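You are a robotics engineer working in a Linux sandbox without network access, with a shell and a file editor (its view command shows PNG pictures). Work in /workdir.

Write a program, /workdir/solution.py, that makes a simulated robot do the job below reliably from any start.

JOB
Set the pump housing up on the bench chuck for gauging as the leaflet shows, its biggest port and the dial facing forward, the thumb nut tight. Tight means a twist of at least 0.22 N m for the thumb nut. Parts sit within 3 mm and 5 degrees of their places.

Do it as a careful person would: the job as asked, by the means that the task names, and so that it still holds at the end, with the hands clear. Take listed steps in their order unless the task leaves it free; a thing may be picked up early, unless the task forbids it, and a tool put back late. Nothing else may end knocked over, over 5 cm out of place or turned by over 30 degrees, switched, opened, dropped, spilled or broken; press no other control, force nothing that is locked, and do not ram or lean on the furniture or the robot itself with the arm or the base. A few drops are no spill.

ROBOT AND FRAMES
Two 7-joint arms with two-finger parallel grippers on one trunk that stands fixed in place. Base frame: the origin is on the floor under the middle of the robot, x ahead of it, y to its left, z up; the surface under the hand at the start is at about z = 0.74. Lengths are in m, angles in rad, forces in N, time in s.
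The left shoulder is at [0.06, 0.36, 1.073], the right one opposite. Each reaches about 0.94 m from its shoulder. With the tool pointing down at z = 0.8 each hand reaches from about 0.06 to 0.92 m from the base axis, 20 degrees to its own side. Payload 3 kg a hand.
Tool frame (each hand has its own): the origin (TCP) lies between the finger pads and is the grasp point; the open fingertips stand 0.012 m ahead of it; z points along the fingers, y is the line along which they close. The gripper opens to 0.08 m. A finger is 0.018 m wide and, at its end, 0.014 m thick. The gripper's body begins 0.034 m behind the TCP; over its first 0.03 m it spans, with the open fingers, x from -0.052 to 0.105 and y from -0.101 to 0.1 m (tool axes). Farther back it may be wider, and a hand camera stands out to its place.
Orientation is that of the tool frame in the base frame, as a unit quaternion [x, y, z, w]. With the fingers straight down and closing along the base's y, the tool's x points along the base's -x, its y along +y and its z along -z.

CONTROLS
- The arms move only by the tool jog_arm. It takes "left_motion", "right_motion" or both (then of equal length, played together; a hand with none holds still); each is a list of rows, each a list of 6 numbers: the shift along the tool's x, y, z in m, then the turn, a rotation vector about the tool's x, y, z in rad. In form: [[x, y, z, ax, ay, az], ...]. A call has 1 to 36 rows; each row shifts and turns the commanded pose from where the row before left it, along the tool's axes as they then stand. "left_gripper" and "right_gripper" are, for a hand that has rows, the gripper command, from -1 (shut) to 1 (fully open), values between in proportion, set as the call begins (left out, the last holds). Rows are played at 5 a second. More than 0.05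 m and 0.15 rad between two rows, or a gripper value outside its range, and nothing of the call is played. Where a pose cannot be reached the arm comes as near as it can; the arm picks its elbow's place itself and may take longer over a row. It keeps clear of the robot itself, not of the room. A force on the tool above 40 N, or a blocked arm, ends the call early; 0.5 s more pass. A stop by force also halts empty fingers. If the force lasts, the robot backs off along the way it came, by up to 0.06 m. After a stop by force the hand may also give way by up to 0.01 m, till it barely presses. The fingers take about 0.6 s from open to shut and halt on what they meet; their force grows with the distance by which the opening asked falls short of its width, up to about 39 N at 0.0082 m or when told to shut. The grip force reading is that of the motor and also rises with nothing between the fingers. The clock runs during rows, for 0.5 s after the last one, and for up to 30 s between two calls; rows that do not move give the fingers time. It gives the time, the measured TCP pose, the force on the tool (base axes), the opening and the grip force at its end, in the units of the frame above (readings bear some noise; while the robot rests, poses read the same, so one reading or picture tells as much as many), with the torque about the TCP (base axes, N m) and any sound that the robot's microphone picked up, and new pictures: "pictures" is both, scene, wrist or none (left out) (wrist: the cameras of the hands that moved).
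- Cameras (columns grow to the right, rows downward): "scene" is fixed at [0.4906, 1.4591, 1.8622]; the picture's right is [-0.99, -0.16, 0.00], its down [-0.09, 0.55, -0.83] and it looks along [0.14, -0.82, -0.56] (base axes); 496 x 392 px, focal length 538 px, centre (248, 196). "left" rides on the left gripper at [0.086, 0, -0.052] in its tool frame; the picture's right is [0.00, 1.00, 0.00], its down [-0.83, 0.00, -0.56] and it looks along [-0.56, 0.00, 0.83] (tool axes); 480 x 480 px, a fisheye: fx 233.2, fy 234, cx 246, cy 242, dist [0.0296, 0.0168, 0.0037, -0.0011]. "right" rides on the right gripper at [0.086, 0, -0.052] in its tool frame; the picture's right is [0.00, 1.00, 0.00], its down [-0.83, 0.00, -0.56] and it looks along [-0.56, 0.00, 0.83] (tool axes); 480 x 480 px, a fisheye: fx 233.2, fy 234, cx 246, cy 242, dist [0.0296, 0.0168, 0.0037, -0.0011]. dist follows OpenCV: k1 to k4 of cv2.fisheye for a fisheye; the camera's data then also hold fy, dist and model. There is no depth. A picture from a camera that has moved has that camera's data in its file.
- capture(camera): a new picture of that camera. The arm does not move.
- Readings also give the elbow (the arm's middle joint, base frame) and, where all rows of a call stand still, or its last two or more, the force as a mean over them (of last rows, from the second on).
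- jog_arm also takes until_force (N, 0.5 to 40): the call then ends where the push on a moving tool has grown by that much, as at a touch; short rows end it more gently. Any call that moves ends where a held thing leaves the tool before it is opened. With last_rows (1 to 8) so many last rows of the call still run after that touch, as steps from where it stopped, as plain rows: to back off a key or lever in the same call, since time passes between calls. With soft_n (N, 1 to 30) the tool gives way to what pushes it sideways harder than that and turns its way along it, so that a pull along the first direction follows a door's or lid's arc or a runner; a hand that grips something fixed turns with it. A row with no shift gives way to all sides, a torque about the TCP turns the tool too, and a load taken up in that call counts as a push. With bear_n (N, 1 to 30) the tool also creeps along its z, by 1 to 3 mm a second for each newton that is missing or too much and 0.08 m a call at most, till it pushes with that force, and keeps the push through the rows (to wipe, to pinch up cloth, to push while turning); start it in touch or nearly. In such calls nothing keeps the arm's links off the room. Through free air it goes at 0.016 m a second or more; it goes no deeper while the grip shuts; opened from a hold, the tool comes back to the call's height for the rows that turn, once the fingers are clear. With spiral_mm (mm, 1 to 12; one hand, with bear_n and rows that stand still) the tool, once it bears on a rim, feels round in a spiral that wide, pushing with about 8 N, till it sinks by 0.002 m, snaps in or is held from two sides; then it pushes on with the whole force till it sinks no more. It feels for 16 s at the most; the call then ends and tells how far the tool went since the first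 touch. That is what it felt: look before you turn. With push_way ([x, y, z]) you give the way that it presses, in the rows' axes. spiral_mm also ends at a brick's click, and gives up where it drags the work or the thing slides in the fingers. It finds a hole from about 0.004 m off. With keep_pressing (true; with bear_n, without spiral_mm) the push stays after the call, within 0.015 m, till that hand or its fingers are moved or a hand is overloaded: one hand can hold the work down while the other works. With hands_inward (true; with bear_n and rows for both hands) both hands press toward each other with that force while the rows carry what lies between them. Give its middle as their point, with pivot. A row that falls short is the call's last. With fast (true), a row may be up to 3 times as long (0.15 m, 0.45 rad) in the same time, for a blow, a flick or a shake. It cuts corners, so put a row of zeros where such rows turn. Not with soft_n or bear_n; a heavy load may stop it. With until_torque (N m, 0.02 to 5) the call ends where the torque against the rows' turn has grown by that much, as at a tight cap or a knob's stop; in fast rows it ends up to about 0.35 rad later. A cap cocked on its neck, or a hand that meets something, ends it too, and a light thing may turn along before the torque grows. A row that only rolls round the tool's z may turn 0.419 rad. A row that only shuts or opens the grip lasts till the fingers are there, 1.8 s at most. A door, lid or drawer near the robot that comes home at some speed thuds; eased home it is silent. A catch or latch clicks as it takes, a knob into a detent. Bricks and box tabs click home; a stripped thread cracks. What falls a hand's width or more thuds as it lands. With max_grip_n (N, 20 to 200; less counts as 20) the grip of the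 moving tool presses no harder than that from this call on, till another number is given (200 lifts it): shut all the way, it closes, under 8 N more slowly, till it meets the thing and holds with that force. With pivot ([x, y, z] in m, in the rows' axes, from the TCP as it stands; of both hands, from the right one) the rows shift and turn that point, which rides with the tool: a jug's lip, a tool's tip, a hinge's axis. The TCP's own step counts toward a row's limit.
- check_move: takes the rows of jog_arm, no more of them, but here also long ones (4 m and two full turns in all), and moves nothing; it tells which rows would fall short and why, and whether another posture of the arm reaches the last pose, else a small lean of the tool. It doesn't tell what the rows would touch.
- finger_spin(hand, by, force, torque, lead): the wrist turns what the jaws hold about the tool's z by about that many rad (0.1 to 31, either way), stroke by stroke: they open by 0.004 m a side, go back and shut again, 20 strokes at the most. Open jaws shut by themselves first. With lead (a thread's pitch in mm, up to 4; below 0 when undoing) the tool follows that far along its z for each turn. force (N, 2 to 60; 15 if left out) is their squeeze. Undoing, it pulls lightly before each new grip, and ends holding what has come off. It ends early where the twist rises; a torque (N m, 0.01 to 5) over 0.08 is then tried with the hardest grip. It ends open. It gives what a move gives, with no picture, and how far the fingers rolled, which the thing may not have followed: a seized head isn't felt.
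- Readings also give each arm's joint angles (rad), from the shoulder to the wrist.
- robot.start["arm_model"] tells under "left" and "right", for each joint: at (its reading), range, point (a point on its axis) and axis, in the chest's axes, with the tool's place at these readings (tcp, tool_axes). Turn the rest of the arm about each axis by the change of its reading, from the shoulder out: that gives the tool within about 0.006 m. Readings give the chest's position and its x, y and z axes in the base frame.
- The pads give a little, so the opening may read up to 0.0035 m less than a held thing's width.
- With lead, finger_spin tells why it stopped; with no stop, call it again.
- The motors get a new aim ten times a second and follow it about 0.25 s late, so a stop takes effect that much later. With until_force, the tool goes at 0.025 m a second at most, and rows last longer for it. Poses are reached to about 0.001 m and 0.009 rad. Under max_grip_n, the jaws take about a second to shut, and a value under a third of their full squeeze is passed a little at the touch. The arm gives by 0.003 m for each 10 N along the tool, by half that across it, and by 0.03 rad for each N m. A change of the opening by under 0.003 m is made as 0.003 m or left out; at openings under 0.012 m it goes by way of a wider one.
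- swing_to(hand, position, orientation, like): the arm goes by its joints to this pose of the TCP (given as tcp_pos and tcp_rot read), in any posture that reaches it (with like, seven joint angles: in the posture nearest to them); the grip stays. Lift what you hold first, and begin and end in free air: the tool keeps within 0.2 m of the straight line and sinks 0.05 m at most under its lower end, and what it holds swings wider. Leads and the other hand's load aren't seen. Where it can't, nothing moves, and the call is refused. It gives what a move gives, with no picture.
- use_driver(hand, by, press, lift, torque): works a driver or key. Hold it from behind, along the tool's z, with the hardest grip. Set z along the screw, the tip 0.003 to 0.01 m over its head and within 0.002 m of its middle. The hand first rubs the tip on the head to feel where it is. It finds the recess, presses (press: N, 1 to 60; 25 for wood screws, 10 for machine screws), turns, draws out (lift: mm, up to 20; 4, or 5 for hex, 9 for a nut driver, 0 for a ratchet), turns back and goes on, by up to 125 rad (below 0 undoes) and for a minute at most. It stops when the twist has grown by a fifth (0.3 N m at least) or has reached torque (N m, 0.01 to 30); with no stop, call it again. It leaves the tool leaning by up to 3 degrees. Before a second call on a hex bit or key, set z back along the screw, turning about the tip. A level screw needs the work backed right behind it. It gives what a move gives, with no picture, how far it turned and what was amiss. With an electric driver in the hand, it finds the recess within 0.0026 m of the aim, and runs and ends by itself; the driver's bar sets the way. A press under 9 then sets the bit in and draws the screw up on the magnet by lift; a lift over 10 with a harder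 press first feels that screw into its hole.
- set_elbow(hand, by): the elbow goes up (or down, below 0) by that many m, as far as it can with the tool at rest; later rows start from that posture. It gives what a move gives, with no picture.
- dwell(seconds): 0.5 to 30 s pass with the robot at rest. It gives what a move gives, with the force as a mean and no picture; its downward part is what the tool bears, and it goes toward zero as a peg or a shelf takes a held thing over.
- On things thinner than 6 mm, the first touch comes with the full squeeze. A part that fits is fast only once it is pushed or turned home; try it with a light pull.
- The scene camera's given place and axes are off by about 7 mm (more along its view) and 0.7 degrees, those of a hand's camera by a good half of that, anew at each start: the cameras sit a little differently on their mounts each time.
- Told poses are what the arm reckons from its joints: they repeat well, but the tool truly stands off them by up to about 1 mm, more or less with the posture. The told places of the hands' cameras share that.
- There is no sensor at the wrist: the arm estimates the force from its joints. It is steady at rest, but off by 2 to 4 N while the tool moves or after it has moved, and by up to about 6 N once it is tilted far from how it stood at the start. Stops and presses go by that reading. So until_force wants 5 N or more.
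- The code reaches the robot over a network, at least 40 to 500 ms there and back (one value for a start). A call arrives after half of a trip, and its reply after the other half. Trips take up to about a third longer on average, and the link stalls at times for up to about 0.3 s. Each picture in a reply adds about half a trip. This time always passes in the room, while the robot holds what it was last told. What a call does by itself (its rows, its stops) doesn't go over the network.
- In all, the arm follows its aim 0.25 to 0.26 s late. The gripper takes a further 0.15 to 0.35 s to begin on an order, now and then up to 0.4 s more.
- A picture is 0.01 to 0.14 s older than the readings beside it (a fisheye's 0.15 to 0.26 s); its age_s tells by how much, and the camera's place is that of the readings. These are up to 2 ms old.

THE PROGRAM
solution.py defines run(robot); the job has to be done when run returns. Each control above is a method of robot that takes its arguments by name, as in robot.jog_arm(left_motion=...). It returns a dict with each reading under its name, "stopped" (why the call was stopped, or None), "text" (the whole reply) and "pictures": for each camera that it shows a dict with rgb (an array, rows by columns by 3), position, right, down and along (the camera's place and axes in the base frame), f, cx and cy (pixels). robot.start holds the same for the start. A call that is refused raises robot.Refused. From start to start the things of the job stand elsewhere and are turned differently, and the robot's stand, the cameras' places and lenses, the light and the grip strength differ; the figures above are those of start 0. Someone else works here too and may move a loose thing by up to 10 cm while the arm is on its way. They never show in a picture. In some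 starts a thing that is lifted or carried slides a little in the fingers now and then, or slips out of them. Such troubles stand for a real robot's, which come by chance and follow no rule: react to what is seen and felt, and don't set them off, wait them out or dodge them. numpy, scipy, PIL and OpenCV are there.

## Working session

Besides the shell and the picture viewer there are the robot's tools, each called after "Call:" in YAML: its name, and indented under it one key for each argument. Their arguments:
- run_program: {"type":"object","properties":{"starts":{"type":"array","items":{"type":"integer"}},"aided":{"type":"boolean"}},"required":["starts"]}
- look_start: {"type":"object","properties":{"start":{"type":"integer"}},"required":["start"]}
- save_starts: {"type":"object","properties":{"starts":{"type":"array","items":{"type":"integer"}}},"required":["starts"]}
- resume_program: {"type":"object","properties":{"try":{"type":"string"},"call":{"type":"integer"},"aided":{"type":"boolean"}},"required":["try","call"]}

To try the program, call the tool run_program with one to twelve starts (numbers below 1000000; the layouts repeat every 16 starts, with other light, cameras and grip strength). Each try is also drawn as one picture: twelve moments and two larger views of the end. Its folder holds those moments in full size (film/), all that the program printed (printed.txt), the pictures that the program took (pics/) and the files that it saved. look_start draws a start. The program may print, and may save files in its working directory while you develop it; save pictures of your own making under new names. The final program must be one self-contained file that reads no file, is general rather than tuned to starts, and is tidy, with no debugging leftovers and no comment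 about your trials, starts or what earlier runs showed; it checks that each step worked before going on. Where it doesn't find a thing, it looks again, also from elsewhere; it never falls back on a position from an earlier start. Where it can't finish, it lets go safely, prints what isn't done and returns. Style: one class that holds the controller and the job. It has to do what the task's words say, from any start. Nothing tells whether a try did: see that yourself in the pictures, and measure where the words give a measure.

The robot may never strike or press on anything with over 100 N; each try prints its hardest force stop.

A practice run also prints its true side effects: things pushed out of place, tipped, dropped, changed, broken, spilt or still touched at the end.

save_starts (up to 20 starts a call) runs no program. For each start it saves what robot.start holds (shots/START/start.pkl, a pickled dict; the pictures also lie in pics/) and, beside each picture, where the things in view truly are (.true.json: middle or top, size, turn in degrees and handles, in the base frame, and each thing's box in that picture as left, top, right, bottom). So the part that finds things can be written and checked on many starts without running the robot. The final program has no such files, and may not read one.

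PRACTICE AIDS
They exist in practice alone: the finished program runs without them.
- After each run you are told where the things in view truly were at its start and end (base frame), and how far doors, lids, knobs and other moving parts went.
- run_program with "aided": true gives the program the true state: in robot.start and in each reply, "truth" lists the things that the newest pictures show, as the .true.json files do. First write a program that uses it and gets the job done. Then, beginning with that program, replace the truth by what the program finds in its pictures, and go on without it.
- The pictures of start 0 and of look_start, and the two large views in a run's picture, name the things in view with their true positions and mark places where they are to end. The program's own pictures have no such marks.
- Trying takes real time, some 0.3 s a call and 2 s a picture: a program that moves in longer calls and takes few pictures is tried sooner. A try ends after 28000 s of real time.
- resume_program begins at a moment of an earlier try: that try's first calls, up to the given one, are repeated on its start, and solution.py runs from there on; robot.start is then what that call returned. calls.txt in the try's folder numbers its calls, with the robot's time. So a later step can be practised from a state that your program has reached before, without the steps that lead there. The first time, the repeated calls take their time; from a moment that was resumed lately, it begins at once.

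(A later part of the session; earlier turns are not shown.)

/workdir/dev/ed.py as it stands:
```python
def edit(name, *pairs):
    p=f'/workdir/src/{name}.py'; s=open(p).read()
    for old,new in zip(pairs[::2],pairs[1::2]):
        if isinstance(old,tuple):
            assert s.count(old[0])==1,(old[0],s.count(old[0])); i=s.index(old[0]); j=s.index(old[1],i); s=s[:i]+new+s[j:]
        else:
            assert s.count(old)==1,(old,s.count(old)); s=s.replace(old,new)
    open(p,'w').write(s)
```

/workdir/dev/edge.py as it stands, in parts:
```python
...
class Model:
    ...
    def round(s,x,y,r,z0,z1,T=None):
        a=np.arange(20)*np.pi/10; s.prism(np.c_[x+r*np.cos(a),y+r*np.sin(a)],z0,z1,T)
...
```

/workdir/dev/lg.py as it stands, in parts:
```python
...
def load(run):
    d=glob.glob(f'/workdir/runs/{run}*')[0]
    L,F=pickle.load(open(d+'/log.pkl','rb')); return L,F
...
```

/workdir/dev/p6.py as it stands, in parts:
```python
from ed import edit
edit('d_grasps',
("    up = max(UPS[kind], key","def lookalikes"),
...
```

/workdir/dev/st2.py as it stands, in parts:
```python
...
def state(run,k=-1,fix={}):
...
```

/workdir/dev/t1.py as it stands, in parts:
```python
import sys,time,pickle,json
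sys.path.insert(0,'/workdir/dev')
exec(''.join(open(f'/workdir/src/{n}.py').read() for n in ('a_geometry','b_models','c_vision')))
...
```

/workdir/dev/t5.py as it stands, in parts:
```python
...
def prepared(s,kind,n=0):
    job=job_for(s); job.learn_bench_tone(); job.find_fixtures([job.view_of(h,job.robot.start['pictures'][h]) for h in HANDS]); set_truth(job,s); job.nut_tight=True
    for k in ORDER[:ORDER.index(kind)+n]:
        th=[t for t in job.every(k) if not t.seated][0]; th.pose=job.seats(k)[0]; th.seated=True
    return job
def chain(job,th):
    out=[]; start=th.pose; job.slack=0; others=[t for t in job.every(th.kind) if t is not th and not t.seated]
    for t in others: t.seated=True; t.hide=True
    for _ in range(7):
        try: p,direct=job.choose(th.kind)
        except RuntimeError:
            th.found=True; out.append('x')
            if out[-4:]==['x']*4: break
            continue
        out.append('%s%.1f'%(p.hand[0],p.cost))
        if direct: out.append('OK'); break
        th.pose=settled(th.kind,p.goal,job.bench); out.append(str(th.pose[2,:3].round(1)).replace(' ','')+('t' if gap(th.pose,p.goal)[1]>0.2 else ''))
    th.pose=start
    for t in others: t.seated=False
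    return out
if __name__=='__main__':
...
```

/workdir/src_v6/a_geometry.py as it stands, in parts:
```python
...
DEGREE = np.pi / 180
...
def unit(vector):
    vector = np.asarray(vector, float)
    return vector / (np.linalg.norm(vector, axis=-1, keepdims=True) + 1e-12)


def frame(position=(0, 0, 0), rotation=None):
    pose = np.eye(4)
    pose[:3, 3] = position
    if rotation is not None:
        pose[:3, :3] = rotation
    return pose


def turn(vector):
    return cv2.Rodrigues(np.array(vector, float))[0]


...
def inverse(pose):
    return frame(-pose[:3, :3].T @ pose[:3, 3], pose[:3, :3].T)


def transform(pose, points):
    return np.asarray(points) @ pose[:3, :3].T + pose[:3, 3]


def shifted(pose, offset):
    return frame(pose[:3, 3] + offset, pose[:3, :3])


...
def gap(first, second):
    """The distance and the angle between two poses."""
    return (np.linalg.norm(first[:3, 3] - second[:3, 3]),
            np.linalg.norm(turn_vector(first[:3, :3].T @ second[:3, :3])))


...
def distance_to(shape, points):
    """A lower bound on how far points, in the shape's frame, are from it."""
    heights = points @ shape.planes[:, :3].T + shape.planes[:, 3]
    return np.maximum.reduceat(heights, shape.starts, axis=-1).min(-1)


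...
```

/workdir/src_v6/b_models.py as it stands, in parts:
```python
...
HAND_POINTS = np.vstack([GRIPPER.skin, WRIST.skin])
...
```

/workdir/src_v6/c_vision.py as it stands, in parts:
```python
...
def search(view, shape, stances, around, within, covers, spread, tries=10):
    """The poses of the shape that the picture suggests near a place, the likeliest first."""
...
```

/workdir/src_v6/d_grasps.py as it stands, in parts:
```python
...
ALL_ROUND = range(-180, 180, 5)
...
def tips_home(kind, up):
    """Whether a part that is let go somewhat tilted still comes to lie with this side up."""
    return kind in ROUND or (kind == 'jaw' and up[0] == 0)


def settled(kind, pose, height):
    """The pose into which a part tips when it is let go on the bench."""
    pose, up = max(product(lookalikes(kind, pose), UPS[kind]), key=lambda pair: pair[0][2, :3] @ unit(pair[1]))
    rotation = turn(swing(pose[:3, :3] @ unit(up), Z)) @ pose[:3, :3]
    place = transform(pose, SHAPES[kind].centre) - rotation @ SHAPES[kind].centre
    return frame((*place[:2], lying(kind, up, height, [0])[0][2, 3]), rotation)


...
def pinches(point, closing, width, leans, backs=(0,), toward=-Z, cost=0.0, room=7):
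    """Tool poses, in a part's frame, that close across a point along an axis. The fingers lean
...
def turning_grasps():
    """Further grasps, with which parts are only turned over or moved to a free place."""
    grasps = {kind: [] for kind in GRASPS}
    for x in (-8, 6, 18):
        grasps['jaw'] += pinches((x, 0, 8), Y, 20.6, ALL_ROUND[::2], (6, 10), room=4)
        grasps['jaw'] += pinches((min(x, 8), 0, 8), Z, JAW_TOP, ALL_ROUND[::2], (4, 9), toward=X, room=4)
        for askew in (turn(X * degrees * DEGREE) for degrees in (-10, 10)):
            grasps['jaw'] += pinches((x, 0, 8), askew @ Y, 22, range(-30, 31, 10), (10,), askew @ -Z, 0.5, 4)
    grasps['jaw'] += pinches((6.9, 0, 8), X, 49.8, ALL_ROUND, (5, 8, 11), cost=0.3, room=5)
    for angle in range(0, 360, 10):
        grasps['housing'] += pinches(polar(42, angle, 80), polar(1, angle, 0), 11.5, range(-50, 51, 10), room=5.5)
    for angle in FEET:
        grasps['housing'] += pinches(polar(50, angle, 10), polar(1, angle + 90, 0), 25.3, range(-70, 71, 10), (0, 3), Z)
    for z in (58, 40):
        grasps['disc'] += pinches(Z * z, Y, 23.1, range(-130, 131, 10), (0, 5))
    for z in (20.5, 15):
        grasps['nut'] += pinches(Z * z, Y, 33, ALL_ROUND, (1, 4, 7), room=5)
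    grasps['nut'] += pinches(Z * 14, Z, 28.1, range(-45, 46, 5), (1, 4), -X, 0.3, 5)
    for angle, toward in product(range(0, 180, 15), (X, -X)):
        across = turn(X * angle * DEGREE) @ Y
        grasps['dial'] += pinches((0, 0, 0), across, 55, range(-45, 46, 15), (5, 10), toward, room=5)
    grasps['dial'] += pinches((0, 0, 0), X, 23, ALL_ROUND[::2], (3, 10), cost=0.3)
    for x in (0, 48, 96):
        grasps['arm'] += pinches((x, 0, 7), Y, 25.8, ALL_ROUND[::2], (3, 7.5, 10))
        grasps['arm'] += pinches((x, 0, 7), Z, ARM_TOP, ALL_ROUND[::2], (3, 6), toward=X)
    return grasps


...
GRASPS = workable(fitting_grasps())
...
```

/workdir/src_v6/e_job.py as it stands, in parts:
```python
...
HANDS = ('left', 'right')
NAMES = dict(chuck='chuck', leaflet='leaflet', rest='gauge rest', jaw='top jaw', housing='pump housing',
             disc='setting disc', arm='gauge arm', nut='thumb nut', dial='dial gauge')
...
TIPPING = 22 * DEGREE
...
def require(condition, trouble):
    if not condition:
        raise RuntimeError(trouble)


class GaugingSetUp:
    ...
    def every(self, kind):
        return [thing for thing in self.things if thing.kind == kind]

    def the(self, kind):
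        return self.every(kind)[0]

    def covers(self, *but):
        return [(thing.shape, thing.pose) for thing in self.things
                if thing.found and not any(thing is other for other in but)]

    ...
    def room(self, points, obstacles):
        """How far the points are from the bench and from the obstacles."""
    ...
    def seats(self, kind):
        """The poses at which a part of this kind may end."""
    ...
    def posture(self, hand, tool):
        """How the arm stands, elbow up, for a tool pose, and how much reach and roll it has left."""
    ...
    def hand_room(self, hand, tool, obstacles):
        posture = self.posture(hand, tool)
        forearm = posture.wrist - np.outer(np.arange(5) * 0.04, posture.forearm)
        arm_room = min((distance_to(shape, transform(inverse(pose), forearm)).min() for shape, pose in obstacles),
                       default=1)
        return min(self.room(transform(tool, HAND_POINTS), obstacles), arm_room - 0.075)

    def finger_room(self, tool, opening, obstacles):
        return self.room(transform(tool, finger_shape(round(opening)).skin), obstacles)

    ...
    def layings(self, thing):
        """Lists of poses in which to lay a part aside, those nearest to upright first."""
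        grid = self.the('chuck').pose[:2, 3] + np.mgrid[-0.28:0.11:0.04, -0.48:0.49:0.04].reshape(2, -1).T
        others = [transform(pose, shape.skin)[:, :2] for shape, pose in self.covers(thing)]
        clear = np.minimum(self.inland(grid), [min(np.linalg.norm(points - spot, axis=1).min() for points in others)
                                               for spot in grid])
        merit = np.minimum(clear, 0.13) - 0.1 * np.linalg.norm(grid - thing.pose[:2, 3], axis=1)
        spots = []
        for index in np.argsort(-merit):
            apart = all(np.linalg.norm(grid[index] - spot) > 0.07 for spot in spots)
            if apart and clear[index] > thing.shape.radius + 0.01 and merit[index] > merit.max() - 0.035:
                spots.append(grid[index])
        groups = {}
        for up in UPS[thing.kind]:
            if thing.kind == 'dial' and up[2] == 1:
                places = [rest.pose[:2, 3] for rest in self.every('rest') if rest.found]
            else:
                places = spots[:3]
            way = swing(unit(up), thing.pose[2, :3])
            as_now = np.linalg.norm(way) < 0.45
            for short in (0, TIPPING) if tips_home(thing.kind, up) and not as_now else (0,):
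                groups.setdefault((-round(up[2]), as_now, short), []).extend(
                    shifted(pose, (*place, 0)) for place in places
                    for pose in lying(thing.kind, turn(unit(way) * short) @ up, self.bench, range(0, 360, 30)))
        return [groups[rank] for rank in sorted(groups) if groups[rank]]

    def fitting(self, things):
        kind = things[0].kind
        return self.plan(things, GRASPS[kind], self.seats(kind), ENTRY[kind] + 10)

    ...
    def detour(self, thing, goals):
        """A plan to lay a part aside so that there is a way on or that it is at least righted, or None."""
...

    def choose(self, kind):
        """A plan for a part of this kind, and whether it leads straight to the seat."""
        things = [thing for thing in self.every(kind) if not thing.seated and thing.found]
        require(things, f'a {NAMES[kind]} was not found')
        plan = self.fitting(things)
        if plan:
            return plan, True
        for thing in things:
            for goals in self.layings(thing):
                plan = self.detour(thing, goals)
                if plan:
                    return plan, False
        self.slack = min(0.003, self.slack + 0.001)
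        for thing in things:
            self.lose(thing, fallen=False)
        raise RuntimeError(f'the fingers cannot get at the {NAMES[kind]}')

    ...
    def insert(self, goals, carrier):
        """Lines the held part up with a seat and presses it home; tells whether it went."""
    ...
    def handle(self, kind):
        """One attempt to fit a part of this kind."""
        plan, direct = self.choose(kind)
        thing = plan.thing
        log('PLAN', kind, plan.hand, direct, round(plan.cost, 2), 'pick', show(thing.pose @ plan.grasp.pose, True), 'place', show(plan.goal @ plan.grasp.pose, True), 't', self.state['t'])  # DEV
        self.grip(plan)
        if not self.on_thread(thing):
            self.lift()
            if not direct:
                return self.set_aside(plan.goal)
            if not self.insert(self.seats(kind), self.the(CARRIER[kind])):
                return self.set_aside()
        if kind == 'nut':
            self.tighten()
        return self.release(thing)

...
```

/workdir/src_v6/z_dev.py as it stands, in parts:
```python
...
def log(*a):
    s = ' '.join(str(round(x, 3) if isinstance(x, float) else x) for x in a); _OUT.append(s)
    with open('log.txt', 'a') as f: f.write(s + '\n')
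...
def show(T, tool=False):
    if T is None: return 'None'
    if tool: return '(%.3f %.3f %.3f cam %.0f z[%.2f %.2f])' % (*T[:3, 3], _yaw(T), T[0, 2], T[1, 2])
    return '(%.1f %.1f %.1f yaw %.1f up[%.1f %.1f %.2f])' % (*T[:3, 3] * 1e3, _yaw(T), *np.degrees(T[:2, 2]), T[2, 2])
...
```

```bash
cd /workdir/dev; cat > /tmp/e.py <<'EOF'
import sys; sys.path.insert(0,'/workdir/dev')
from ed import edit
edit('d_grasps',
"""    grasps['nut'] += pinches(Z * 14, Z, 28.1, range(-45, 46, 5), (1, 4), -X, 0.3, 5)
""",
"""    grasps['nut'] += pinches(Z * 14, Z, 28.1, range(-45, 46, 5), (1, 4), -X, 0.3, 5)
    for degrees in (-24, -12, 0, 12, 24):
        askew = turn(X * degrees * DEGREE)
        grasps['nut'] += pinches(Z * 20.5, askew @ Y, 33, ALL_ROUND[::2], (7,) if degrees else (11,), askew @ -Z, 2, 4)
    askew = turn(Y * -25 * DEGREE)
    grasps['nut'] += pinches(Z * 14, askew @ Z, 32, range(-60, 61, 10), (1, 5, 9), askew @ -X, 2, 6)
""")
edit('e_job',
"""        others = [transform(pose, shape.skin)[:, :2] for shape, pose in self.covers(thing)]
""",
"""        seat = self.seats(thing.kind)[0][:2, 3]
        shoulders = np.array([self.shoulder[hand][:2] for hand in HANDS])
        spans = np.linalg.norm(shoulders - seat, axis=1)
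        grid = grid[np.linalg.norm(grid[:, None] - shoulders[spans < spans.min() + 0.05], axis=2).min(1) < 0.78]
        others = [transform(pose, shape.skin)[:, :2] for shape, pose in self.covers(thing)]
""",
"""        \"\"\"Lists of poses in which to lay a part aside, those nearest to upright first.\"\"\"
""",
"""        \"\"\"Lists of poses, within reach of a hand that can fit it, in which to lay a part aside;
        those nearest to upright come first.\"\"\"
""",
("    def choose(self, kind):", "        self.slack = min("),
'''    def first_detour(self, thing, farther_than=0.0):
        """The detour by way of the most upright laying that has one, or None."""
        layings = ([goal for goal in goals if gap(goal, thing.pose)[0] >= farther_than]
                   for goals in self.layings(thing))
        return next(filter(None, (self.detour(thing, goals) for goals in layings)), None)

    def clearing(self, thing):
        """A plan to lay aside a loose part that keeps the hand from this one, or None."""
        for other in self.things:
            loose = other.kind in GRASPS and other.found and not other.seated and other is not thing
            if loose and np.linalg.norm((other.pose - thing.pose)[:2, 3]) < 0.2:
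                other.found = False
                freed = self.fitting([thing]) or self.first_detour(thing)
                other.found = True
                plan = freed and self.first_detour(other, 0.1)
                if plan:
                    return plan
        return None

    def choose(self, kind):
        """A plan for a part of this kind, and whether it leads straight to the seat."""
        things = [thing for thing in self.every(kind) if not thing.seated and thing.found]
        require(things, f'a {NAMES[kind]} was not found')
        plan = self.fitting(things)
        if plan:
            return plan, True
        for way, thing in product([self.first_detour] + [self.clearing] * (self.slack > 0.0015), things):
            plan = way(thing)
            if plan:
                return plan, False
''')
edit('e_job', "log('PLAN', kind, plan.hand,", "log('PLAN', thing.kind, plan.hand,")
EOF
python3 /tmp/e.py; python3 - <<'EOF'
import re
s=open('/workdir/dev/t5.py').read()
s=s.replace("""        if direct: out.append('OK'); break
""","""        if direct: out.append('OK'); break
        if p.thing is not th:
            moved.append((p.thing,p.thing.pose)); p.thing.pose=settled(p.thing.kind,p.goal,job.bench); out.append('ASIDE-%s%s'%(p.thing.kind,show(p.thing.pose))); continue
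""").replace("out=[]; start","moved=[]; out=[]; start").replace("""    th.pose=start
""","""    th.pose=start
    for t,P in moved[::-1]: t.pose=P
""").replace("range(7)","range(9)")
open('/workdir/dev/t5.py','w').write(s)
EOF
export OMP_NUM_THREADS=1 OPENBLAS_NUM_THREADS=1; (timeout 560 python3 t11.py nut 1 60 "[0,19,27,32,35,36,38,39]" > o3.txt 2>&1 &); timeout 560 python3 t11.py nut 2 60 "[1,2,3,4,13,26,48,57]" > o2.txt 2>&1; sleep 60; cat o3.txt o2.txt
```

```text
0 7 [0.9 0.  0.4] (815 -304 749 yaw -18) rest (839 -254 740 yaw -34) [(8, 'rest'), (35, 'dial')] r5.1 [0.90.0.4] r1.7 [0.0.1.] r0.6 OK 11s
19 14 [-0. -0. -1.] (808 -258 768 yaw 48) rest (831 -306 740 yaw 22) [(2, 'rest'), (32, 'dial')] x x r2.8 ASIDE-dial(670 -399 768 yaw -30) r4.2 [1.0.-0.]t l2.4 [0.0.1.]t r0.6 OK 25s
27 8 [0. 0. 1.] (916 -175 740 yaw 176) rest (810 -248 740 yaw 35) [(58, 'chuck'), (82, 'rest')] x x r3.1 ASIDE-dial(681 -361 768 yaw -0) r3.6 [0.0.1.] r0.6 OK 34s
32 0 [0.9 0.  0.4] (742 -245 749 yaw -110) rest (803 -271 740 yaw 9) [(6, 'rest'), (41, 'dial')] r4.4 [0.0.1.]t r0.7 OK 1s
35 0 [0. 0. 1.] (853 -227 740 yaw 178) rest (803 -271 740 yaw 9) [(10, 'rest'), (41, 'dial')] x x r5.0 [0.0.1.] r0.7 OK 30s
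36 8 [0.9 0.  0.4] (890 -116 749 yaw 159) rest (810 -248 740 yaw 35) [(41, 'chuck'), (97, 'leaflet')] x x r3.1 ASIDE-dial(681 -361 768 yaw -0) r7.3 [1.0.0.] r2.4 [0.0.1.]t r0.6 OK 14s
38 11 [0.9 0.  0.4] (779 -206 749 yaw 131) rest (839 -167 740 yaw 8) [(8, 'rest'), (40, 'dial')] r5.1 [0.0.1.]t r0.6 OK 1s
39 2 [1. 0. 0.] (599 -49 756 yaw 0) rest (802 -303 740 yaw -19) [(47, 'chuck'), (75, 'jaw')] r3.8 [0.0.1.]t r0.7 OK 1s
60 cases 0 bad [] 176s
1 5 [0.9 0.  0.4] (796 -238 749 yaw -98) rest (857 -300 740 yaw 7) [(29, 'rest'), (64, 'dial')] r5.5 [0.0.1.] r0.6 OK 1s
2 4 [0.9 0.  0.4] (745 -239 749 yaw 54) rest (829 -217 740 yaw 7) [(48, 'rest'), (72, 'dial')] r1.6 [0.0.1.] r0.6 OK 3s
3 15 [1. 0. 0.] (773 -270 756 yaw 0) rest (844 -262 740 yaw -14) [(9, 'rest'), (33, 'dial')] r5.0 [1.0.0.] r3.5 [0.0.1.]t r0.6 OK 6s
4 5 [1. 0. 0.] (789 -130 756 yaw 0) rest (857 -300 740 yaw 7) [(2, 'chuck'), (80, 'jaw')] r4.7 [1.0.0.] r3.5 [0.0.1.]t r0.6 OK 6s
13 8 [1. 0. 0.] (808 -187 756 yaw 0) rest (810 -248 740 yaw 35) [(6, 'rest'), (46, 'dial')] x r5.7 [1.0.0.] r1.6 [0.0.1.]t r0.6 OK 11s
26 6 [1. 0. 0.] (929 -196 756 yaw 0) rest (825 -288 740 yaw 16) [(27, 'leaflet'), (85, 'chuck')] x x x x 7s
48 5 [0. 0. 1.] (855 -246 740 yaw -94) rest (857 -300 740 yaw 7) [(2, 'rest'), (30, 'dial')] x x r4.5 [0.0.1.] r0.6 OK 22s
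57 13 [-0. -0. -1.] (904 -223 768 yaw -6) rest (827 -243 740 yaw -4) [(30, 'rest'), (55, 'dial')] x x x x 18s
60 cases 2 bad [26, 57] 133s
```

```bash
cd /workdir/dev; cat > /tmp/e.py <<'EOF'
import sys; sys.path.insert(0,'/workdir/dev')
from ed import edit
edit('e_job',
"""            for short in (0, TIPPING) if tips_home(thing.kind, up) and not as_now else (0,):
                groups.setdefault((-round(up[2]), as_now, short), []).extend(
""",
"""            on_rim = thing.kind == 'dial' and up[1] != 0
            for short in (0, TIPPING) if tips_home(thing.kind, up) and not as_now else (0,):
                groups.setdefault((-round(up[2]), as_now, on_rim, short), []).extend(
""")
EOF
python3 /tmp/e.py; export OMP_NUM_THREADS=1; python3 t11.py nut 1 60 "[19,27]"; python3 mkres.py 036_start201 65 "first=state(run,20); d=job.the('dial'); d.pose=first.the('dial').pose; d.seated=False; n=job.the('nut'); n.seated=False; n.found=False; n.fallen=True; n.pose=pickle.load(open('nut201.pkl','rb')); job.hand='right'"; cat brief.sh
```

```text
19 14 [-0. -0. -1.] (808 -258 768 yaw 48) rest (831 -306 740 yaw 22) [(2, 'rest'), (32, 'dial')] x x r6.7 ASIDE-dial(691 -399 751 yaw 0) r3.5 [1.0.-0.]t r1.6 [0.0.1.]t r0.6 OK 26s
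27 8 [0. 0. 1.] (916 -175 740 yaw 176) rest (810 -248 740 yaw 35) [(58, 'chuck'), (82, 'rest')] x x r6.2 ASIDE-dial(691 -359 751 yaw 0) r3.6 [0.0.1.] r0.6 OK 36s
60 cases 0 bad [] 116s
1837 lines
[('housing', True, True), ('disc', True, True), ('arm', True, True), ('jaw', True, True), ('jaw', True, True), ('jaw', True, True), ('nut', False, False)]
#!/bin/bash
grep -vE "view|base |hover|judge .* False|leads|down |inspect" /workdir/runs/$1*/log.txt | sed -E 's/truth \[([^]]*)\] yaw (\S+) tilt (\S+) d.*/T[\1] \2 \3/; s/^(  held [0-9.]+) .*/\1/' | cut -c1-${2:-150} | awk '/^  held/{h=h" "$2; next} /^ approach/{h=h" a"$2; next} {if(h!=""){print "  ..."h; h=""}; print}'
```

Call:
resume_program:
  try: "035_start201"
  call: 288
  aided: true

```text
start 201: the program ran to its end; ended at 821 s after 67 calls; force stops 0; side effects: none; picture: runs/037_start201/film.png
truly, at the start (base frame, m): top jaw middle [0.569, 0.142, 0.754], turned -117.0 degrees; top jaw middle [0.632, 0.142, 0.754], turned -116.0 degrees; top jaw middle [0.804, 0.2, 0.754], turned -115.0 degrees; pump housing middle [0.836, 0.338, 0.784], turned -87.0 degrees; setting disc middle [0.615, -0.105, 0.775], turned -114.0 degrees; gauge arm middle [0.772, -0.272, 0.747], turned -96.0 degrees; dial gauge middle [0.854, -0.26, 0.802], turned -69.0 degrees; thumb nut middle [0.608, -0.337, 0.754], turned -88.0 degrees; gauge rest middle [0.855, -0.26, 0.765], turned -69.0 degrees
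truly, at the end (base frame, m): top jaw middle [0.73, 0.02, 0.827], turned -179.0 degrees; top jaw middle [0.775, 0.046, 0.827], turned 60.0 degrees; top jaw middle [0.775, -0.006, 0.827], turned -60.0 degrees; pump housing middle [0.758, 0.02, 0.874], turned -102.0 degrees; setting disc middle [0.761, 0.021, 0.899], turned 112.0 degrees; gauge arm middle [0.76, -0.028, 0.97], turned -90.0 degrees; dial gauge middle [0.68, -0.261, 0.751], turned -150.0 degrees; thumb nut middle [0.893, -0.195, 0.757], turned -87.0 degrees
Setback: the fingers cannot get at the thumb nut.
Setback: the fingers cannot get at the thumb nut.
Setback: the fingers did not close on the thumb nut.
Setback: the fingers did not close on the thumb nut.
Setback: the hand did not get to the dial gauge.
Setback: the hand did not get to the dial gauge.
Setback: the hand did not get to the thumb nut.
Setback: the hand did not get to the thumb nut.
Setback: the hand did not get to the thumb nut.
Setback: the hand did not get to the thumb nut.
Setback: the hand did not get to the thumb nut.
Setback: the hand did not get to the thumb nut.
Stopped: the thumb nut could not be fitted.
Not in place: dial gauge, thumb nut.
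real s 995 cpu 60 views 24
```

```bash
cd /workdir; dev/brief.sh 037_start201 330 | head -70
```

```text
  found nut 0.77 (906.8 -194.2 756.0 yaw -175.6 up[-57.1 -4.4 -0.00]) T[0.893, -0.195, 0.757] -87.0 90
  LOST nut fallen False
SETBACK the fingers cannot get at the thumb nut t 656.2
  found nut 0.79 (907.4 -194.3 755.6 yaw -176.3 up[-57.2 -3.8 -0.00]) T[0.893, -0.195, 0.757] -87.0 90
  LOST nut fallen False
SETBACK the fingers cannot get at the thumb nut t 671.1
  found nut 0.8 (907.1 -194.2 755.7 yaw -175.9 up[-57.1 -4.1 -0.00]) T[0.893, -0.195, 0.757] -87.0 90
PLAN nut right False 6.97 pick (0.890 -0.200 0.763 cam 108 z[0.33 0.53]) place (0.680 -0.265 0.762 cam 90 z[-0.01 0.50]) t 686.5
  ... a0.72 a0.7
   stopped: stopped in row 2 (right hand): the arm was blocked (forearm on something outside); the commanded pos
SETBACK the fingers did not close on the thumb nut t 704.9
PLAN nut right False 7.98 pick (0.889 -0.194 0.765 cam 106 z[0.38 -0.18]) place (0.680 -0.265 0.762 cam 90 z[-0.01 0.50]) t 704.9
  ... a0.73 a0.74
   stopped: stopped in row 2 (right hand): the arm was blocked (forearm on something outside); the commanded pos
SETBACK the fingers did not close on the thumb nut t 716.0
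PLAN dial right False 6.42 pick (0.849 -0.266 0.829 cam 174 z[0.54 0.58]) place (0.669 -0.234 0.757 cam -90 z[0.00 -0.71]) t 716.0
   travel failed False (0.824 -0.292 0.884 cam 174 z[0.54 0.58]) (0.847 -0.180 0.842 cam 105 z[0.38 -0.18]) [0.606, 1.045, -0.492, 1.279, 0.19, 0.579, 1.518]
SETBACK the hand did not get to the dial gauge t 724.6
PLAN dial right False 7.42 pick (0.849 -0.266 0.829 cam 174 z[0.54 0.58]) place (0.669 -0.234 0.757 cam -90 z[0.00 -0.71]) t 724.6
   travel failed False (0.824 -0.292 0.884 cam 174 z[0.54 0.58]) (0.847 -0.180 0.842 cam 105 z[0.38 -0.18]) [0.606, 1.045, -0.492, 1.279, 0.19, 0.579, 1.518]
SETBACK the hand did not get to the dial gauge t 724.6
PLAN dial right False 7.88 pick (0.847 -0.265 0.828 cam -20 z[0.72 0.54]) place (0.691 -0.284 0.759 cam -90 z[-0.00 0.50]) t 724.6
  ... a0.78 a0.71
 gripped 56.1 37.1 [0.31 -0.21 -0.11 | -0.3 0.1 -0.2]
  ... 0.49 0.5 0.49
  released 0.66 0.0 (690.7 -279.1 750.6 yaw 10.6 up[28.8 -49.5 0.00])
   SWUNG right [-0.318, -0.412, 0.202, 2.416, 0.091, 1.133, -0.171]
  released 0.72 0.69 (690.4 -280.4 751.0 yaw -65.6 up[28.7 -49.6 0.00])
  released 0.72 0.7 (690.6 -280.3 751.0 yaw -58.0 up[28.4 -49.8 0.00])
PLAN nut right False 5.78 pick (0.884 -0.193 0.762 cam -155 z[0.36 -0.60]) place (0.798 -0.456 0.766 cam -92 z[0.09 -0.81]) t 793.6
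  ... a0.75
   travel failed False (0.870 -0.188 0.805 cam -160 z[0.33 -0.16]) (0.869 -0.187 0.885 cam -160 z[0.34 -0.16]) [0.082, 1.019, 0.272, 1.075, -0.627, 0.84, 0.255]
SETBACK the hand did not get to the thumb nut t 801.8
PLAN nut right False 6.17 pick (0.885 -0.195 0.763 cam -160 z[0.36 -0.16]) place (0.799 -0.457 0.767 cam -79 z[-0.01 -0.75]) t 801.8
  ... a0.73
   travel failed False (0.868 -0.188 0.804 cam -160 z[0.36 -0.16]) (0.868 -0.189 0.884 cam -161 z[0.36 -0.15]) [0.077, 0.997, 0.26, 1.126, -0.642, 0.784, 0.295]
SETBACK the hand did not get to the thumb nut t 804.2
PLAN nut right False 7.09 pick (0.884 -0.195 0.764 cam -160 z[0.36 -0.16]) place (0.799 -0.457 0.767 cam -79 z[-0.01 -0.75]) t 804.2
  ... a0.73
   travel failed False (0.868 -0.188 0.805 cam -160 z[0.36 -0.16]) (0.868 -0.189 0.884 cam -160 z[0.36 -0.16]) [0.077, 1.002, 0.264, 1.117, -0.639, 0.794, 0.279]
SETBACK the hand did not get to the thumb nut t 806.5
PLAN nut right False 8.07 pick (0.884 -0.195 0.764 cam -160 z[0.36 -0.16]) place (0.799 -0.457 0.767 cam -79 z[-0.01 -0.75]) t 806.5
  ... a0.75
   travel failed False (0.868 -0.188 0.805 cam -160 z[0.36 -0.16]) (0.868 -0.187 0.884 cam -160 z[0.37 -0.16]) [0.084, 0.997, 0.255, 1.126, -0.648, 0.782, 0.3]
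SETBACK the hand did not get to the thumb nut t 808.9
PLAN nut right False 9.07 pick (0.884 -0.195 0.764 cam -160 z[0.36 -0.16]) place (0.799 -0.457 0.767 cam -79 z[-0.01 -0.75]) t 808.9
  ... a0.74
   travel failed False (0.868 -0.188 0.805 cam -160 z[0.36 -0.16]) (0.868 -0.188 0.884 cam -160 z[0.36 -0.16]) [0.082, 1.0, 0.258, 1.117, -0.646, 0.794, 0.286]
SETBACK the hand did not get to the thumb nut t 811.4
PLAN nut right False 10.09 pick (0.884 -0.195 0.764 cam -160 z[0.36 -0.16]) place (0.799 -0.457 0.767 cam -79 z[-0.01 -0.75]) t 811.4
  ... a0.77
   travel failed False (0.868 -0.188 0.805 cam -160 z[0.36 -0.16]) (0.867 -0.188 0.884 cam -161 z[0.35 -0.16]) [0.08, 0.998, 0.26, 1.119, -0.639, 0.796, 0.29]
SETBACK the hand did not get to the thumb nut t 813.8
```

```bash
cd /workdir; grep -n -A22 "blocked" runs/037_start201/replies.txt | grep -E "blocked|right_|force" | cut -c1-330 | head -24; ls runs/037_start201/film
```

```text
254:stopped in row 2 (right hand): the arm was blocked (forearm on something outside); the commanded pose is now the measured one
256-19 jog_arm {'right_motion': 4}
260-left_ft_force: [-1.2, 1.0, -0.6]
263-left_grip_force: 0.0
266-right_tcp_pos: [0.848, -0.1801, 0.8367]
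267-right_tcp_rot: [0.567, 0.795, 0.038, 0.212]
268-right_ft_force: [0.6, 1.6, -0.1]
269-right_torque: [-0.44, 0.13, -0.01]
270-right_width: 0.044
271-right_grip_force: 0.0
272-right_joint angles: [0.606, 1.058, -0.494, 1.269, 0.192, 0.578, 1.506]
273-right_elbow: [0.338, -0.215, 1.1651]
359:stopped in row 2 (right hand): the arm was blocked (forearm on something outside); the commanded pose is now the measured one
361-25 jog_arm {'right_motion': 4}
365-left_ft_force: [-0.6, -0.8, -1.3]
368-left_grip_force: 0.0
371-right_tcp_pos: [0.8479, -0.1799, 0.8417]
372-right_tcp_rot: [0.573, 0.791, 0.041, 0.21]
373-right_ft_force: [2.1, 2.0, -1.4]
374-right_torque: [-0.42, 0.29, -0.08]
375-right_width: 0.044
376-right_grip_force: 0.0
377-right_joint angles: [0.604, 1.047, -0.492, 1.274, 0.19, 0.581, 1.518]
378-right_elbow: [0.3371, -0.2159, 1.1679]
00_0s.png
01_29s.png
02_63s.png
03_115s.png
04_150s.png
05_190s.png
06_251s.png
07_323s.png
08_407s.png
09_506s.png
10_679s.png
11_821s.png
```

View /workdir/runs/037_start201/film.png

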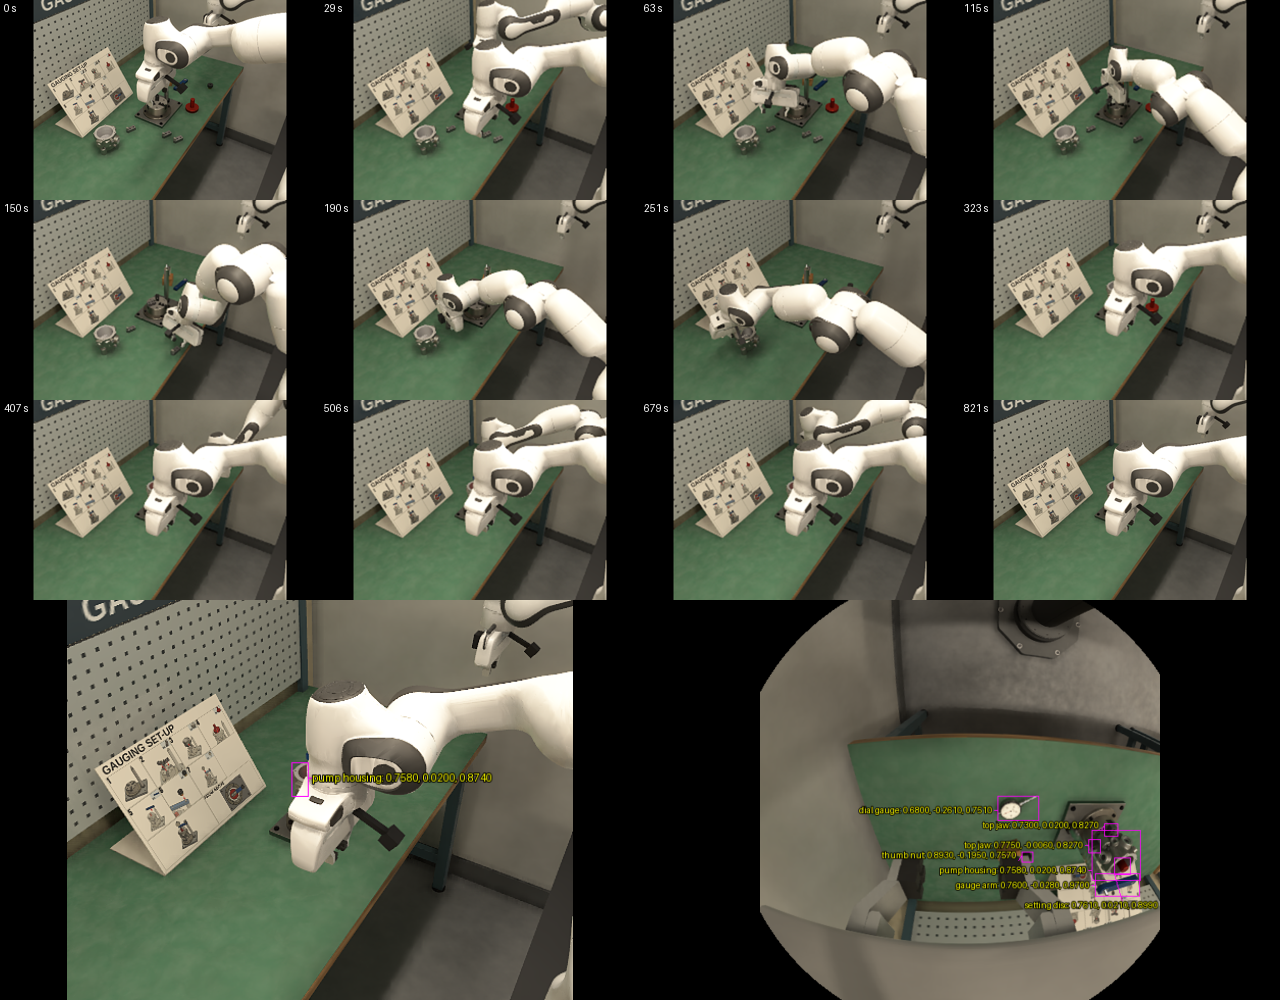

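```bash
cd /workdir/dev; grep -l "blocked" ../runs/*/log.txt | tr '\n' ' '; echo; cat > t16.py <<'EOF'
from st2 import *
L,F=load('037_start201'); job=state('037_start201',len(L)-1); m=job.robot.start['arm_model']['right']; ch=np.array(job.robot.start['chest position'])
def fk(q):
    T=np.eye(4); out=[]
    for j in range(7):
        p,a=np.array(m['point'][j]),np.array(m['axis'][j]); out.append((transform(T,p)+ch,T[:3,:3]@a))
        T=T@frame(p)@frame((0,0,0),turn(a*(q[j]-m['at'][j])))@frame(-p)
    return out,transform(T,m['tcp'])+ch
J,tcp=fk([0.606,1.058,-0.494,1.269,0.192,0.578,1.506]); print(tcp); 
for p,a in J[3:]: print(p,a)
T=frame((0.848,-0.1801,0.8367),Rotation.from_quat([0.567,0.795,0.038,0.212]).as_matrix()); P=job.posture('right',T); b=unit(np.cross(P.forearm,T[:3,2])); print('model',P.wrist,P.forearm,b)
w=J[5][0]; f=J[4][1]; a=-J[5][1]
for z in (0.94,0.96,0.98,0.9945):
    d=np.array([0.76,-0.077,z])-w; print(z,'along forearm %.3f bulge %.3f third %.3f'%(d@f,d@a,d@np.cross(f,a)))
d=np.array([0.76,-0.092,0.98])-w; print('arm end',d@f,d@a,d@np.cross(f,a))
# the descent
nut=job.the('nut'); job.hand='right'; job.state=dict(job.state); job.state['right_width']=0.041; job.slack=0.002
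T0=L[-1]['tool']; names=[t.kind for t in job.things if t.found]
for dz in np.arange(0,0.13,0.01):
    T=shifted(T0,-Z*dz); r=[(round(1e3*min(job.hand_room('right',T,[o]),job.finger_room(T,41,[o]))),k) for o,k in zip(job.covers(),names)]
    print(round(T[2,3],3),sorted(r)[:3],round(job.posture('right',T).spare_reach,3))
EOF
OMP_NUM_THREADS=1 python3 t16.py
```

```text
../runs/037_start201/log.txt 
[ 0.848 -0.18   0.837]
[ 0.338 -0.215  1.165] [-0.31   0.856 -0.413]
[ 0.69  -0.168  0.997] [ 0.81   0.01  -0.587]
[ 0.69  -0.168  0.997] [-0.209  0.939 -0.273]
[ 0.81  -0.162  0.928] [ 0.379 -0.179 -0.908]
model [ 0.7   -0.194  1.006] [ 0.76   0.197 -0.619] [-0.501  0.785 -0.366]
0.94 along forearm 0.091 bulge -0.087 third -0.026
0.96 along forearm 0.080 bulge -0.081 third -0.042
0.98 along forearm 0.068 bulge -0.076 third -0.057
0.9945 along forearm 0.059 bulge -0.072 third -0.068
arm end 0.06765543842801991 -0.06169372280107389 -0.0516488471328765
0.884 [(2, 'arm'), (7, 'chuck'), (62, 'housing')] 0.04
0.874 [(-1, 'arm'), (7, 'chuck'), (57, 'housing')] 0.039
0.864 [(-1, 'arm'), (2, 'chuck'), (57, 'housing')] 0.039
0.854 [(2, 'chuck'), (4, 'arm'), (37, 'housing')] 0.038
0.844 [(2, 'chuck'), (11, 'arm'), (37, 'housing')] 0.037
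0.834 [(2, 'chuck'), (18, 'arm'), (35, 'housing')] 0.036
0.824 [(2, 'chuck'), (23, 'arm'), (28, 'rest')] 0.035
0.814 [(2, 'chuck'), (18, 'rest'), (23, 'arm')] 0.034
0.804 [(2, 'chuck'), (8, 'rest'), (21, 'arm')] 0.032
0.794 [(1, 'rest'), (2, 'chuck'), (16, 'nut')] 0.031
0.784 [(-4, 'rest'), (2, 'chuck'), (8, 'nut')] 0.029
0.774 [(-4, 'rest'), (1, 'nut'), (2, 'chuck')] 0.027
0.764 [(-6, 'nut'), (-4, 'rest'), (2, 'arm')] 0.025
```

```bash
cd /workdir/dev; export OMP_NUM_THREADS=1 OPENBLAS_NUM_THREADS=1; sed -n 40,60p t3.py; python3 t3.py 0 16 p > o1.txt; cut -c1-260 o1.txt | head -5
```

```text
        for kind in ORDER:
            try:
                plan,direct=job.choose(kind)
            except RuntimeError as e:
                line_+=f' | {kind} FAIL'; break
            job.hand=plan.hand; th=plan.thing
            line_+=f' | {kind[:3]} {plan.hand[0]} {plan.cost:.1f}'+('' if direct else ' INDIRECT')
            th.pose=plan.goal if direct else job.seats(kind)[0]; th.seated=True
    print(s,line_,'%.0fs'%(time.time()-t0),flush=True)
0 chuck 0.8 (754 19 743 yaw -0) leaflet 0.92 (974 210 740 yaw -12) | jaw l 0.5 | jaw l 1.1 | jaw l 1.8 | hou l 1.0 | dis r 0.6 | arm r 1.2 | nut r 0.4 | dia r 0.9 6s
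1 chuck 0.86 (759 19 738 yaw 0) leaflet 0.92 (894 69 740 yaw 0) | jaw l 0.5 | jaw l 1.0 | jaw l 2.2 INDIRECT | hou l 1.1 | dis r 0.6 | arm r 1.3 | nut r 0.9 | dia r 0.9 8s
2 chuck 0.8 (760 15 742 yaw -0) leaflet 0.92 (943 107 740 yaw 13) | jaw l 0.5 | jaw l 0.9 | jaw l 1.5 | hou l 1.1 | dis r 0.6 | arm r 0.7 | nut r 0.4 | dia r 0.7 6s
3 chuck 0.82 (751 10 740 yaw 0) leaflet 0.91 (921 38 740 yaw 8) | jaw l 0.5 | jaw l 0.6 | jaw l 0.9 | hou l 0.5 | dis r 0.6 | arm r 2.1 | nut r 0.9 | dia r 1.1 6s
4 chuck 0.8 (762 24 741 yaw -0) leaflet 0.88 (961 229 741 yaw -19) | jaw l 0.5 | jaw l 0.7 | jaw l 1.4 | hou l 0.6 | dis r 0.6 | arm r 0.7 | nut r 0.4 | dia r 0.7 5s
```

```bash
cd /workdir/dev; export OMP_NUM_THREADS=1 OPENBLAS_NUM_THREADS=1; cat > /tmp/e.py <<'EOF'
import sys; sys.path.insert(0,'/workdir/dev')
from ed import edit
edit('e_job',
"""        return SimpleNamespace(wrist=wrist, forearm=forearm, toward=toward, roll=roll + middle,
                               spare_reach=upper + lower - span, spare_roll=(high - low) / 2 - abs(roll),
                               bend=np.arccos(np.clip(forearm @ along, -1, 1)),
                               upturn=unit(np.cross(forearm, along)) @ unit(np.cross(forearm, Z)))
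""",
"""        hinge = unit(np.cross(forearm, along))
        limb = wrist + np.vstack([np.outer(np.arange(5) * -0.04, forearm), 0.05 * outward, 0.06 * hinge])
        return SimpleNamespace(limb=limb, toward=toward, roll=roll + middle,
                               spare_reach=upper + lower - span, spare_roll=(high - low) / 2 - abs(roll),
                               bend=np.arccos(np.clip(forearm @ along, -1, 1)),
                               upturn=hinge @ unit(np.cross(forearm, Z)))
""",
"""        posture = self.posture(hand, tool)
        forearm = posture.wrist - np.outer(np.arange(5) * 0.04, posture.forearm)
        arm_room = min((distance_to(shape, transform(inverse(pose), forearm)).min() for shape, pose in obstacles),
                       default=1)
        return min(self.room(transform(tool, HAND_POINTS), obstacles), arm_room - 0.075)
""",
"""        limb = self.posture(hand, tool).limb
        arm_room = min((distance_to(shape, transform(inverse(pose), limb)).min() for shape, pose in obstacles),
                       default=1)
        return min(self.room(transform(tool, HAND_POINTS), obstacles), arm_room - 0.08)
""")
EOF
python3 /tmp/e.py; python3 t3.py 0 16 p > o2.txt; for f in o1 o2; do sed 's/chuck[^|]*|/|/' $f.txt > /tmp/$f; done; paste -d'\n' /tmp/o1 /tmp/o2
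```

```text
0 | jaw l 0.5 | jaw l 1.1 | jaw l 1.8 | hou l 1.0 | dis r 0.6 | arm r 1.2 | nut r 0.4 | dia r 0.9 6s
0 | jaw l 0.5 | jaw l 1.1 | jaw l 1.8 | hou l 1.0 | dis r 0.6 | arm r 1.2 | nut r 0.4 | dia r 0.9 6s
1 | jaw l 0.5 | jaw l 1.0 | jaw l 2.2 INDIRECT | hou l 1.1 | dis r 0.6 | arm r 1.3 | nut r 0.9 | dia r 0.9 8s
1 | jaw l 0.5 | jaw l 1.0 | jaw l 2.2 INDIRECT | hou l 1.1 | dis r 0.6 | arm r 1.3 | nut r 0.9 | dia r 0.9 7s
2 | jaw l 0.5 | jaw l 0.9 | jaw l 1.5 | hou l 1.1 | dis r 0.6 | arm r 0.7 | nut r 0.4 | dia r 0.7 6s
2 | jaw l 0.5 | jaw l 0.9 | jaw l 1.5 | hou l 1.1 | dis r 0.6 | arm r 0.7 | nut r 0.4 | dia r 0.7 6s
3 | jaw l 0.5 | jaw l 0.6 | jaw l 0.9 | hou l 0.5 | dis r 0.6 | arm r 2.1 | nut r 0.9 | dia r 1.1 6s
3 | jaw l 0.5 | jaw l 0.6 | jaw l 0.9 | hou l 0.5 | dis r 0.6 | arm r 2.1 | nut r 0.9 | dia r 1.1 6s
4 | jaw l 0.5 | jaw l 0.7 | jaw l 1.4 | hou l 0.6 | dis r 0.6 | arm r 0.7 | nut r 0.4 | dia r 0.7 5s
4 | jaw l 0.5 | jaw l 0.7 | jaw l 1.4 | hou l 0.6 | dis r 0.6 | arm r 0.7 | nut r 0.4 | dia r 0.9 6s
5 | jaw l 0.6 | jaw l 0.8 | jaw l 0.9 | hou l 0.5 | dis r 0.6 | arm r 2.3 | nut r 0.5 | dia r 0.5 6s
5 | jaw l 0.6 | jaw l 0.8 | jaw l 0.9 | hou l 0.5 | dis r 0.6 | arm r 3.0 | nut r 0.5 | dia r 0.5 6s
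6 | jaw l 0.5 | jaw l 0.9 | jaw l 1.5 | hou l 0.6 | dis r 0.6 | arm r 1.6 | nut r 0.4 | dia r 1.0 6s
6 | jaw l 0.5 | jaw l 0.9 | jaw l 1.5 | hou l 0.6 | dis r 0.6 | arm r 1.6 | nut r 0.4 | dia r 1.0 6s
7 | jaw l 0.6 | jaw l 1.1 | jaw l 2.0 INDIRECT | hou l 0.6 | dis r 0.6 | arm r 2.1 | nut r 1.0 | dia r 0.5 7s
7 | jaw l 0.6 | jaw l 1.1 | jaw l 2.0 INDIRECT | hou l 0.6 | dis r 0.6 | arm r 2.1 | nut r 1.0 | dia r 0.5 7s
8 | jaw l 0.7 | jaw l 0.9 | jaw l 1.7 | hou l 0.6 | dis l 0.6 | arm r 0.9 | nut r 0.4 | dia r 1.0 6s
8 | jaw l 0.7 | jaw l 0.9 | jaw l 1.7 | hou l 0.6 | dis l 0.6 | arm r 0.9 | nut r 0.4 | dia r 1.0 6s
9 | jaw l 0.5 | jaw l 0.7 | jaw l 1.0 | hou l 0.6 | dis r 0.6 | arm r 2.1 | nut r 0.7 | dia r 0.9 6s
9 | jaw l 0.5 | jaw l 0.7 | jaw l 1.0 | hou l 0.6 | dis r 0.6 | arm r 2.1 | nut r 0.7 | dia r 0.9 6s
10 | jaw l 0.5 | jaw l 0.7 | jaw l 0.9 | hou l 0.5 | dis r 0.6 | arm r 0.6 | nut r 0.4 | dia r 2.0 5s
10 | jaw l 0.5 | jaw l 0.7 | jaw l 0.9 | hou l 0.5 | dis r 0.6 | arm r 0.6 | nut r 0.4 | dia r 2.7 6s
11 | jaw l 0.5 | jaw l 0.6 | jaw l 2.4 INDIRECT | hou l 0.6 | dis r 0.6 | arm r 1.2 | nut r 0.5 | dia r 1.6 7s
11 | jaw l 0.5 | jaw l 0.6 | jaw l 2.4 INDIRECT | hou l 0.6 | dis r 0.6 | arm r 1.2 | nut r 0.5 | dia r 3.7 INDIRECT 9s
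12 | jaw l 0.8 | jaw l 0.9 | jaw l 1.9 INDIRECT | hou l 0.6 | dis r 0.6 | arm r 0.6 | nut r 0.7 | dia r 1.0 6s
12 | jaw l 0.8 | jaw l 0.9 | jaw l 1.9 INDIRECT | hou l 0.6 | dis r 0.6 | arm r 0.6 | nut r 0.7 | dia r 1.0 6s
13 | jaw l 0.6 | jaw l 0.6 | jaw l 1.3 | hou l 0.6 | dis r 0.6 | arm r 2.1 | nut r 0.4 | dia r 0.6 6s
13 | jaw l 0.6 | jaw l 0.6 | jaw l 1.3 | hou l 0.6 | dis r 0.6 | arm r 2.1 | nut r 0.4 | dia r 0.6 6s
14 | jaw l 0.6 | jaw l 1.1 | jaw l 2.2 | hou l 0.6 | dis r 0.6 | arm r 0.6 | nut r 0.4 | dia r 1.1 6s
14 | jaw l 0.6 | jaw l 1.1 | jaw l 2.2 | hou l 0.6 | dis r 0.6 | arm r 0.6 | nut r 0.4 | dia r 1.1 6s
15 | jaw l 1.1 | jaw l 1.6 | jaw l 1.4 INDIRECT | hou l 0.7 | dis r 0.6 | arm r 2.2 | nut r 0.6 | dia r 0.5 7s
15 | jaw l 1.1 | jaw l 1.6 | jaw l 1.4 INDIRECT | hou l 0.7 | dis r 0.6 | arm r 2.2 | nut r 0.6 | dia r 0.5 8s
```

```bash
cd /workdir/dev; export OMP_NUM_THREADS=1; cat > t17.py <<'EOF'
from t5 import *
import re
job=prepared(9,'dial'); ch=np.array(job.robot.start['chest position'])
obs=[(t.shape,t.pose) for t in job.things if t.kind in('chuck',)]
post=np.array([[0.76,-0.077,z] for z in np.arange(0.8,0.9946,0.005)]); rad=np.where(post[:,2]<0.98,0.013,0.004)
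def fk(m,q):
    T=np.eye(4); out=[]
    for j in range(7):
        p,a=np.array(m['point'][j]),np.array(m['axis'][j]); out.append((transform(T,p)+ch,T[:3,:3]@a))
        T=T@frame(p)@frame((0,0,0),turn(a*(q[j]-m['at'][j])))@frame(-p)
    return out
res=[]
for d in sorted(glob.glob('/workdir/runs/0[123]*/replies.txt')):
    best={}
    for b in open(d).read().split('\n\n'):
        for h in HANDS:
            g=re.search(h+r'_joint angles: (\[.*?\])',b)
            if not g: continue
            J=fk(job.robot.start['arm_model'][h],eval(g.group(1))); w=J[5][0]; a=J[5][1]; o=unit(np.cross(J[6][1],a)); o*=np.sign((J[6][0]-w)@o)
            T=frame(eval(re.search(h+r'_tcp_pos: (\[.*?\])',b).group(1)),Rotation.from_quat(eval(re.search(h+r'_tcp_rot: (\[.*?\])',b).group(1))).as_matrix())
            true=[(np.linalg.norm(post-p,axis=1)-rad).min() for p in (w,w+0.05*o,w+0.06*a)]
            if min(true)<0.11 and min(true)<best.get(h,(9,))[0]:
                limb=job.posture(h,T).limb; best[h]=(min(true),d.split('/')[3],h,np.round(true,3),np.round([(np.linalg.norm(post-p,axis=1)-rad).min() for p in limb[[0,5,6]]],3),show(T,True),round(T[2,3],3))
    res+=best.values()
for r in sorted(res,key=lambda r:r[0])[:16]: print(*r[1:])
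EOF
python3 t17.py
```

```text
037_start201 right [0.095 0.07  0.059] [0.111 0.079 0.082] (0.87 -0.19 cam 106 z[0.38 -0.18]) 0.806
025_start58 right [0.137 0.132 0.082] [0.138 0.133 0.083] (0.70 -0.28 cam -149 z[-0.58 -0.33]) 0.799
014_start7 right [0.143 0.156 0.087] [0.178 0.17  0.124] (0.84 -0.25 cam -34 z[0.09 -0.06]) 0.827
023_start50 right [0.138 0.093 0.127] [0.125 0.086 0.107] (0.65 -0.18 cam 13 z[-0.50 -0.13]) 0.814
019_start47 right [0.134 0.093 0.169] [0.138 0.095 0.172] (0.68 -0.23 cam -90 z[-0.00 -0.67]) 0.797
016_start43 right [0.141 0.096 0.171] [0.144 0.098 0.172] (0.63 -0.11 cam -135 z[-0.24 -0.25]) 0.798
028_start91 right [0.142 0.097 0.172] [0.146 0.099 0.172] (0.63 -0.12 cam -135 z[-0.24 -0.24]) 0.798
025_start59 right [0.144 0.098 0.172] [0.147 0.1   0.173] (0.63 -0.12 cam -135 z[-0.24 -0.24]) 0.798
027_start75 right [0.144 0.098 0.173] [0.147 0.1   0.173] (0.63 -0.12 cam -135 z[-0.24 -0.24]) 0.799
018_start45 right [0.15  0.134 0.1  ] [0.158 0.138 0.111] (0.63 -0.22 cam -180 z[-0.65 0.00]) 0.799
028_start89 right [0.15  0.101 0.171] [0.151 0.102 0.168] (0.62 -0.10 cam -165 z[-0.34 -0.09]) 0.798
016_start41 right [0.15  0.102 0.171] [0.152 0.102 0.169] (0.62 -0.11 cam -165 z[-0.33 -0.09]) 0.797
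029_start105 right [0.151 0.104 0.178] [0.154 0.106 0.178] (0.62 -0.10 cam -150 z[-0.30 -0.16]) 0.799
025_start64 right [0.149 0.105 0.181] [0.153 0.108 0.182] (0.61 -0.07 cam -165 z[-0.33 -0.09]) 0.798
016_start42 right [0.147 0.106 0.183] [0.152 0.108 0.185] (0.62 -0.10 cam -135 z[-0.24 -0.24]) 0.798
019_start54 right [0.154 0.109 0.183] [0.156 0.11  0.183] (0.64 -0.13 cam -120 z[-0.17 -0.30]) 0.799
```

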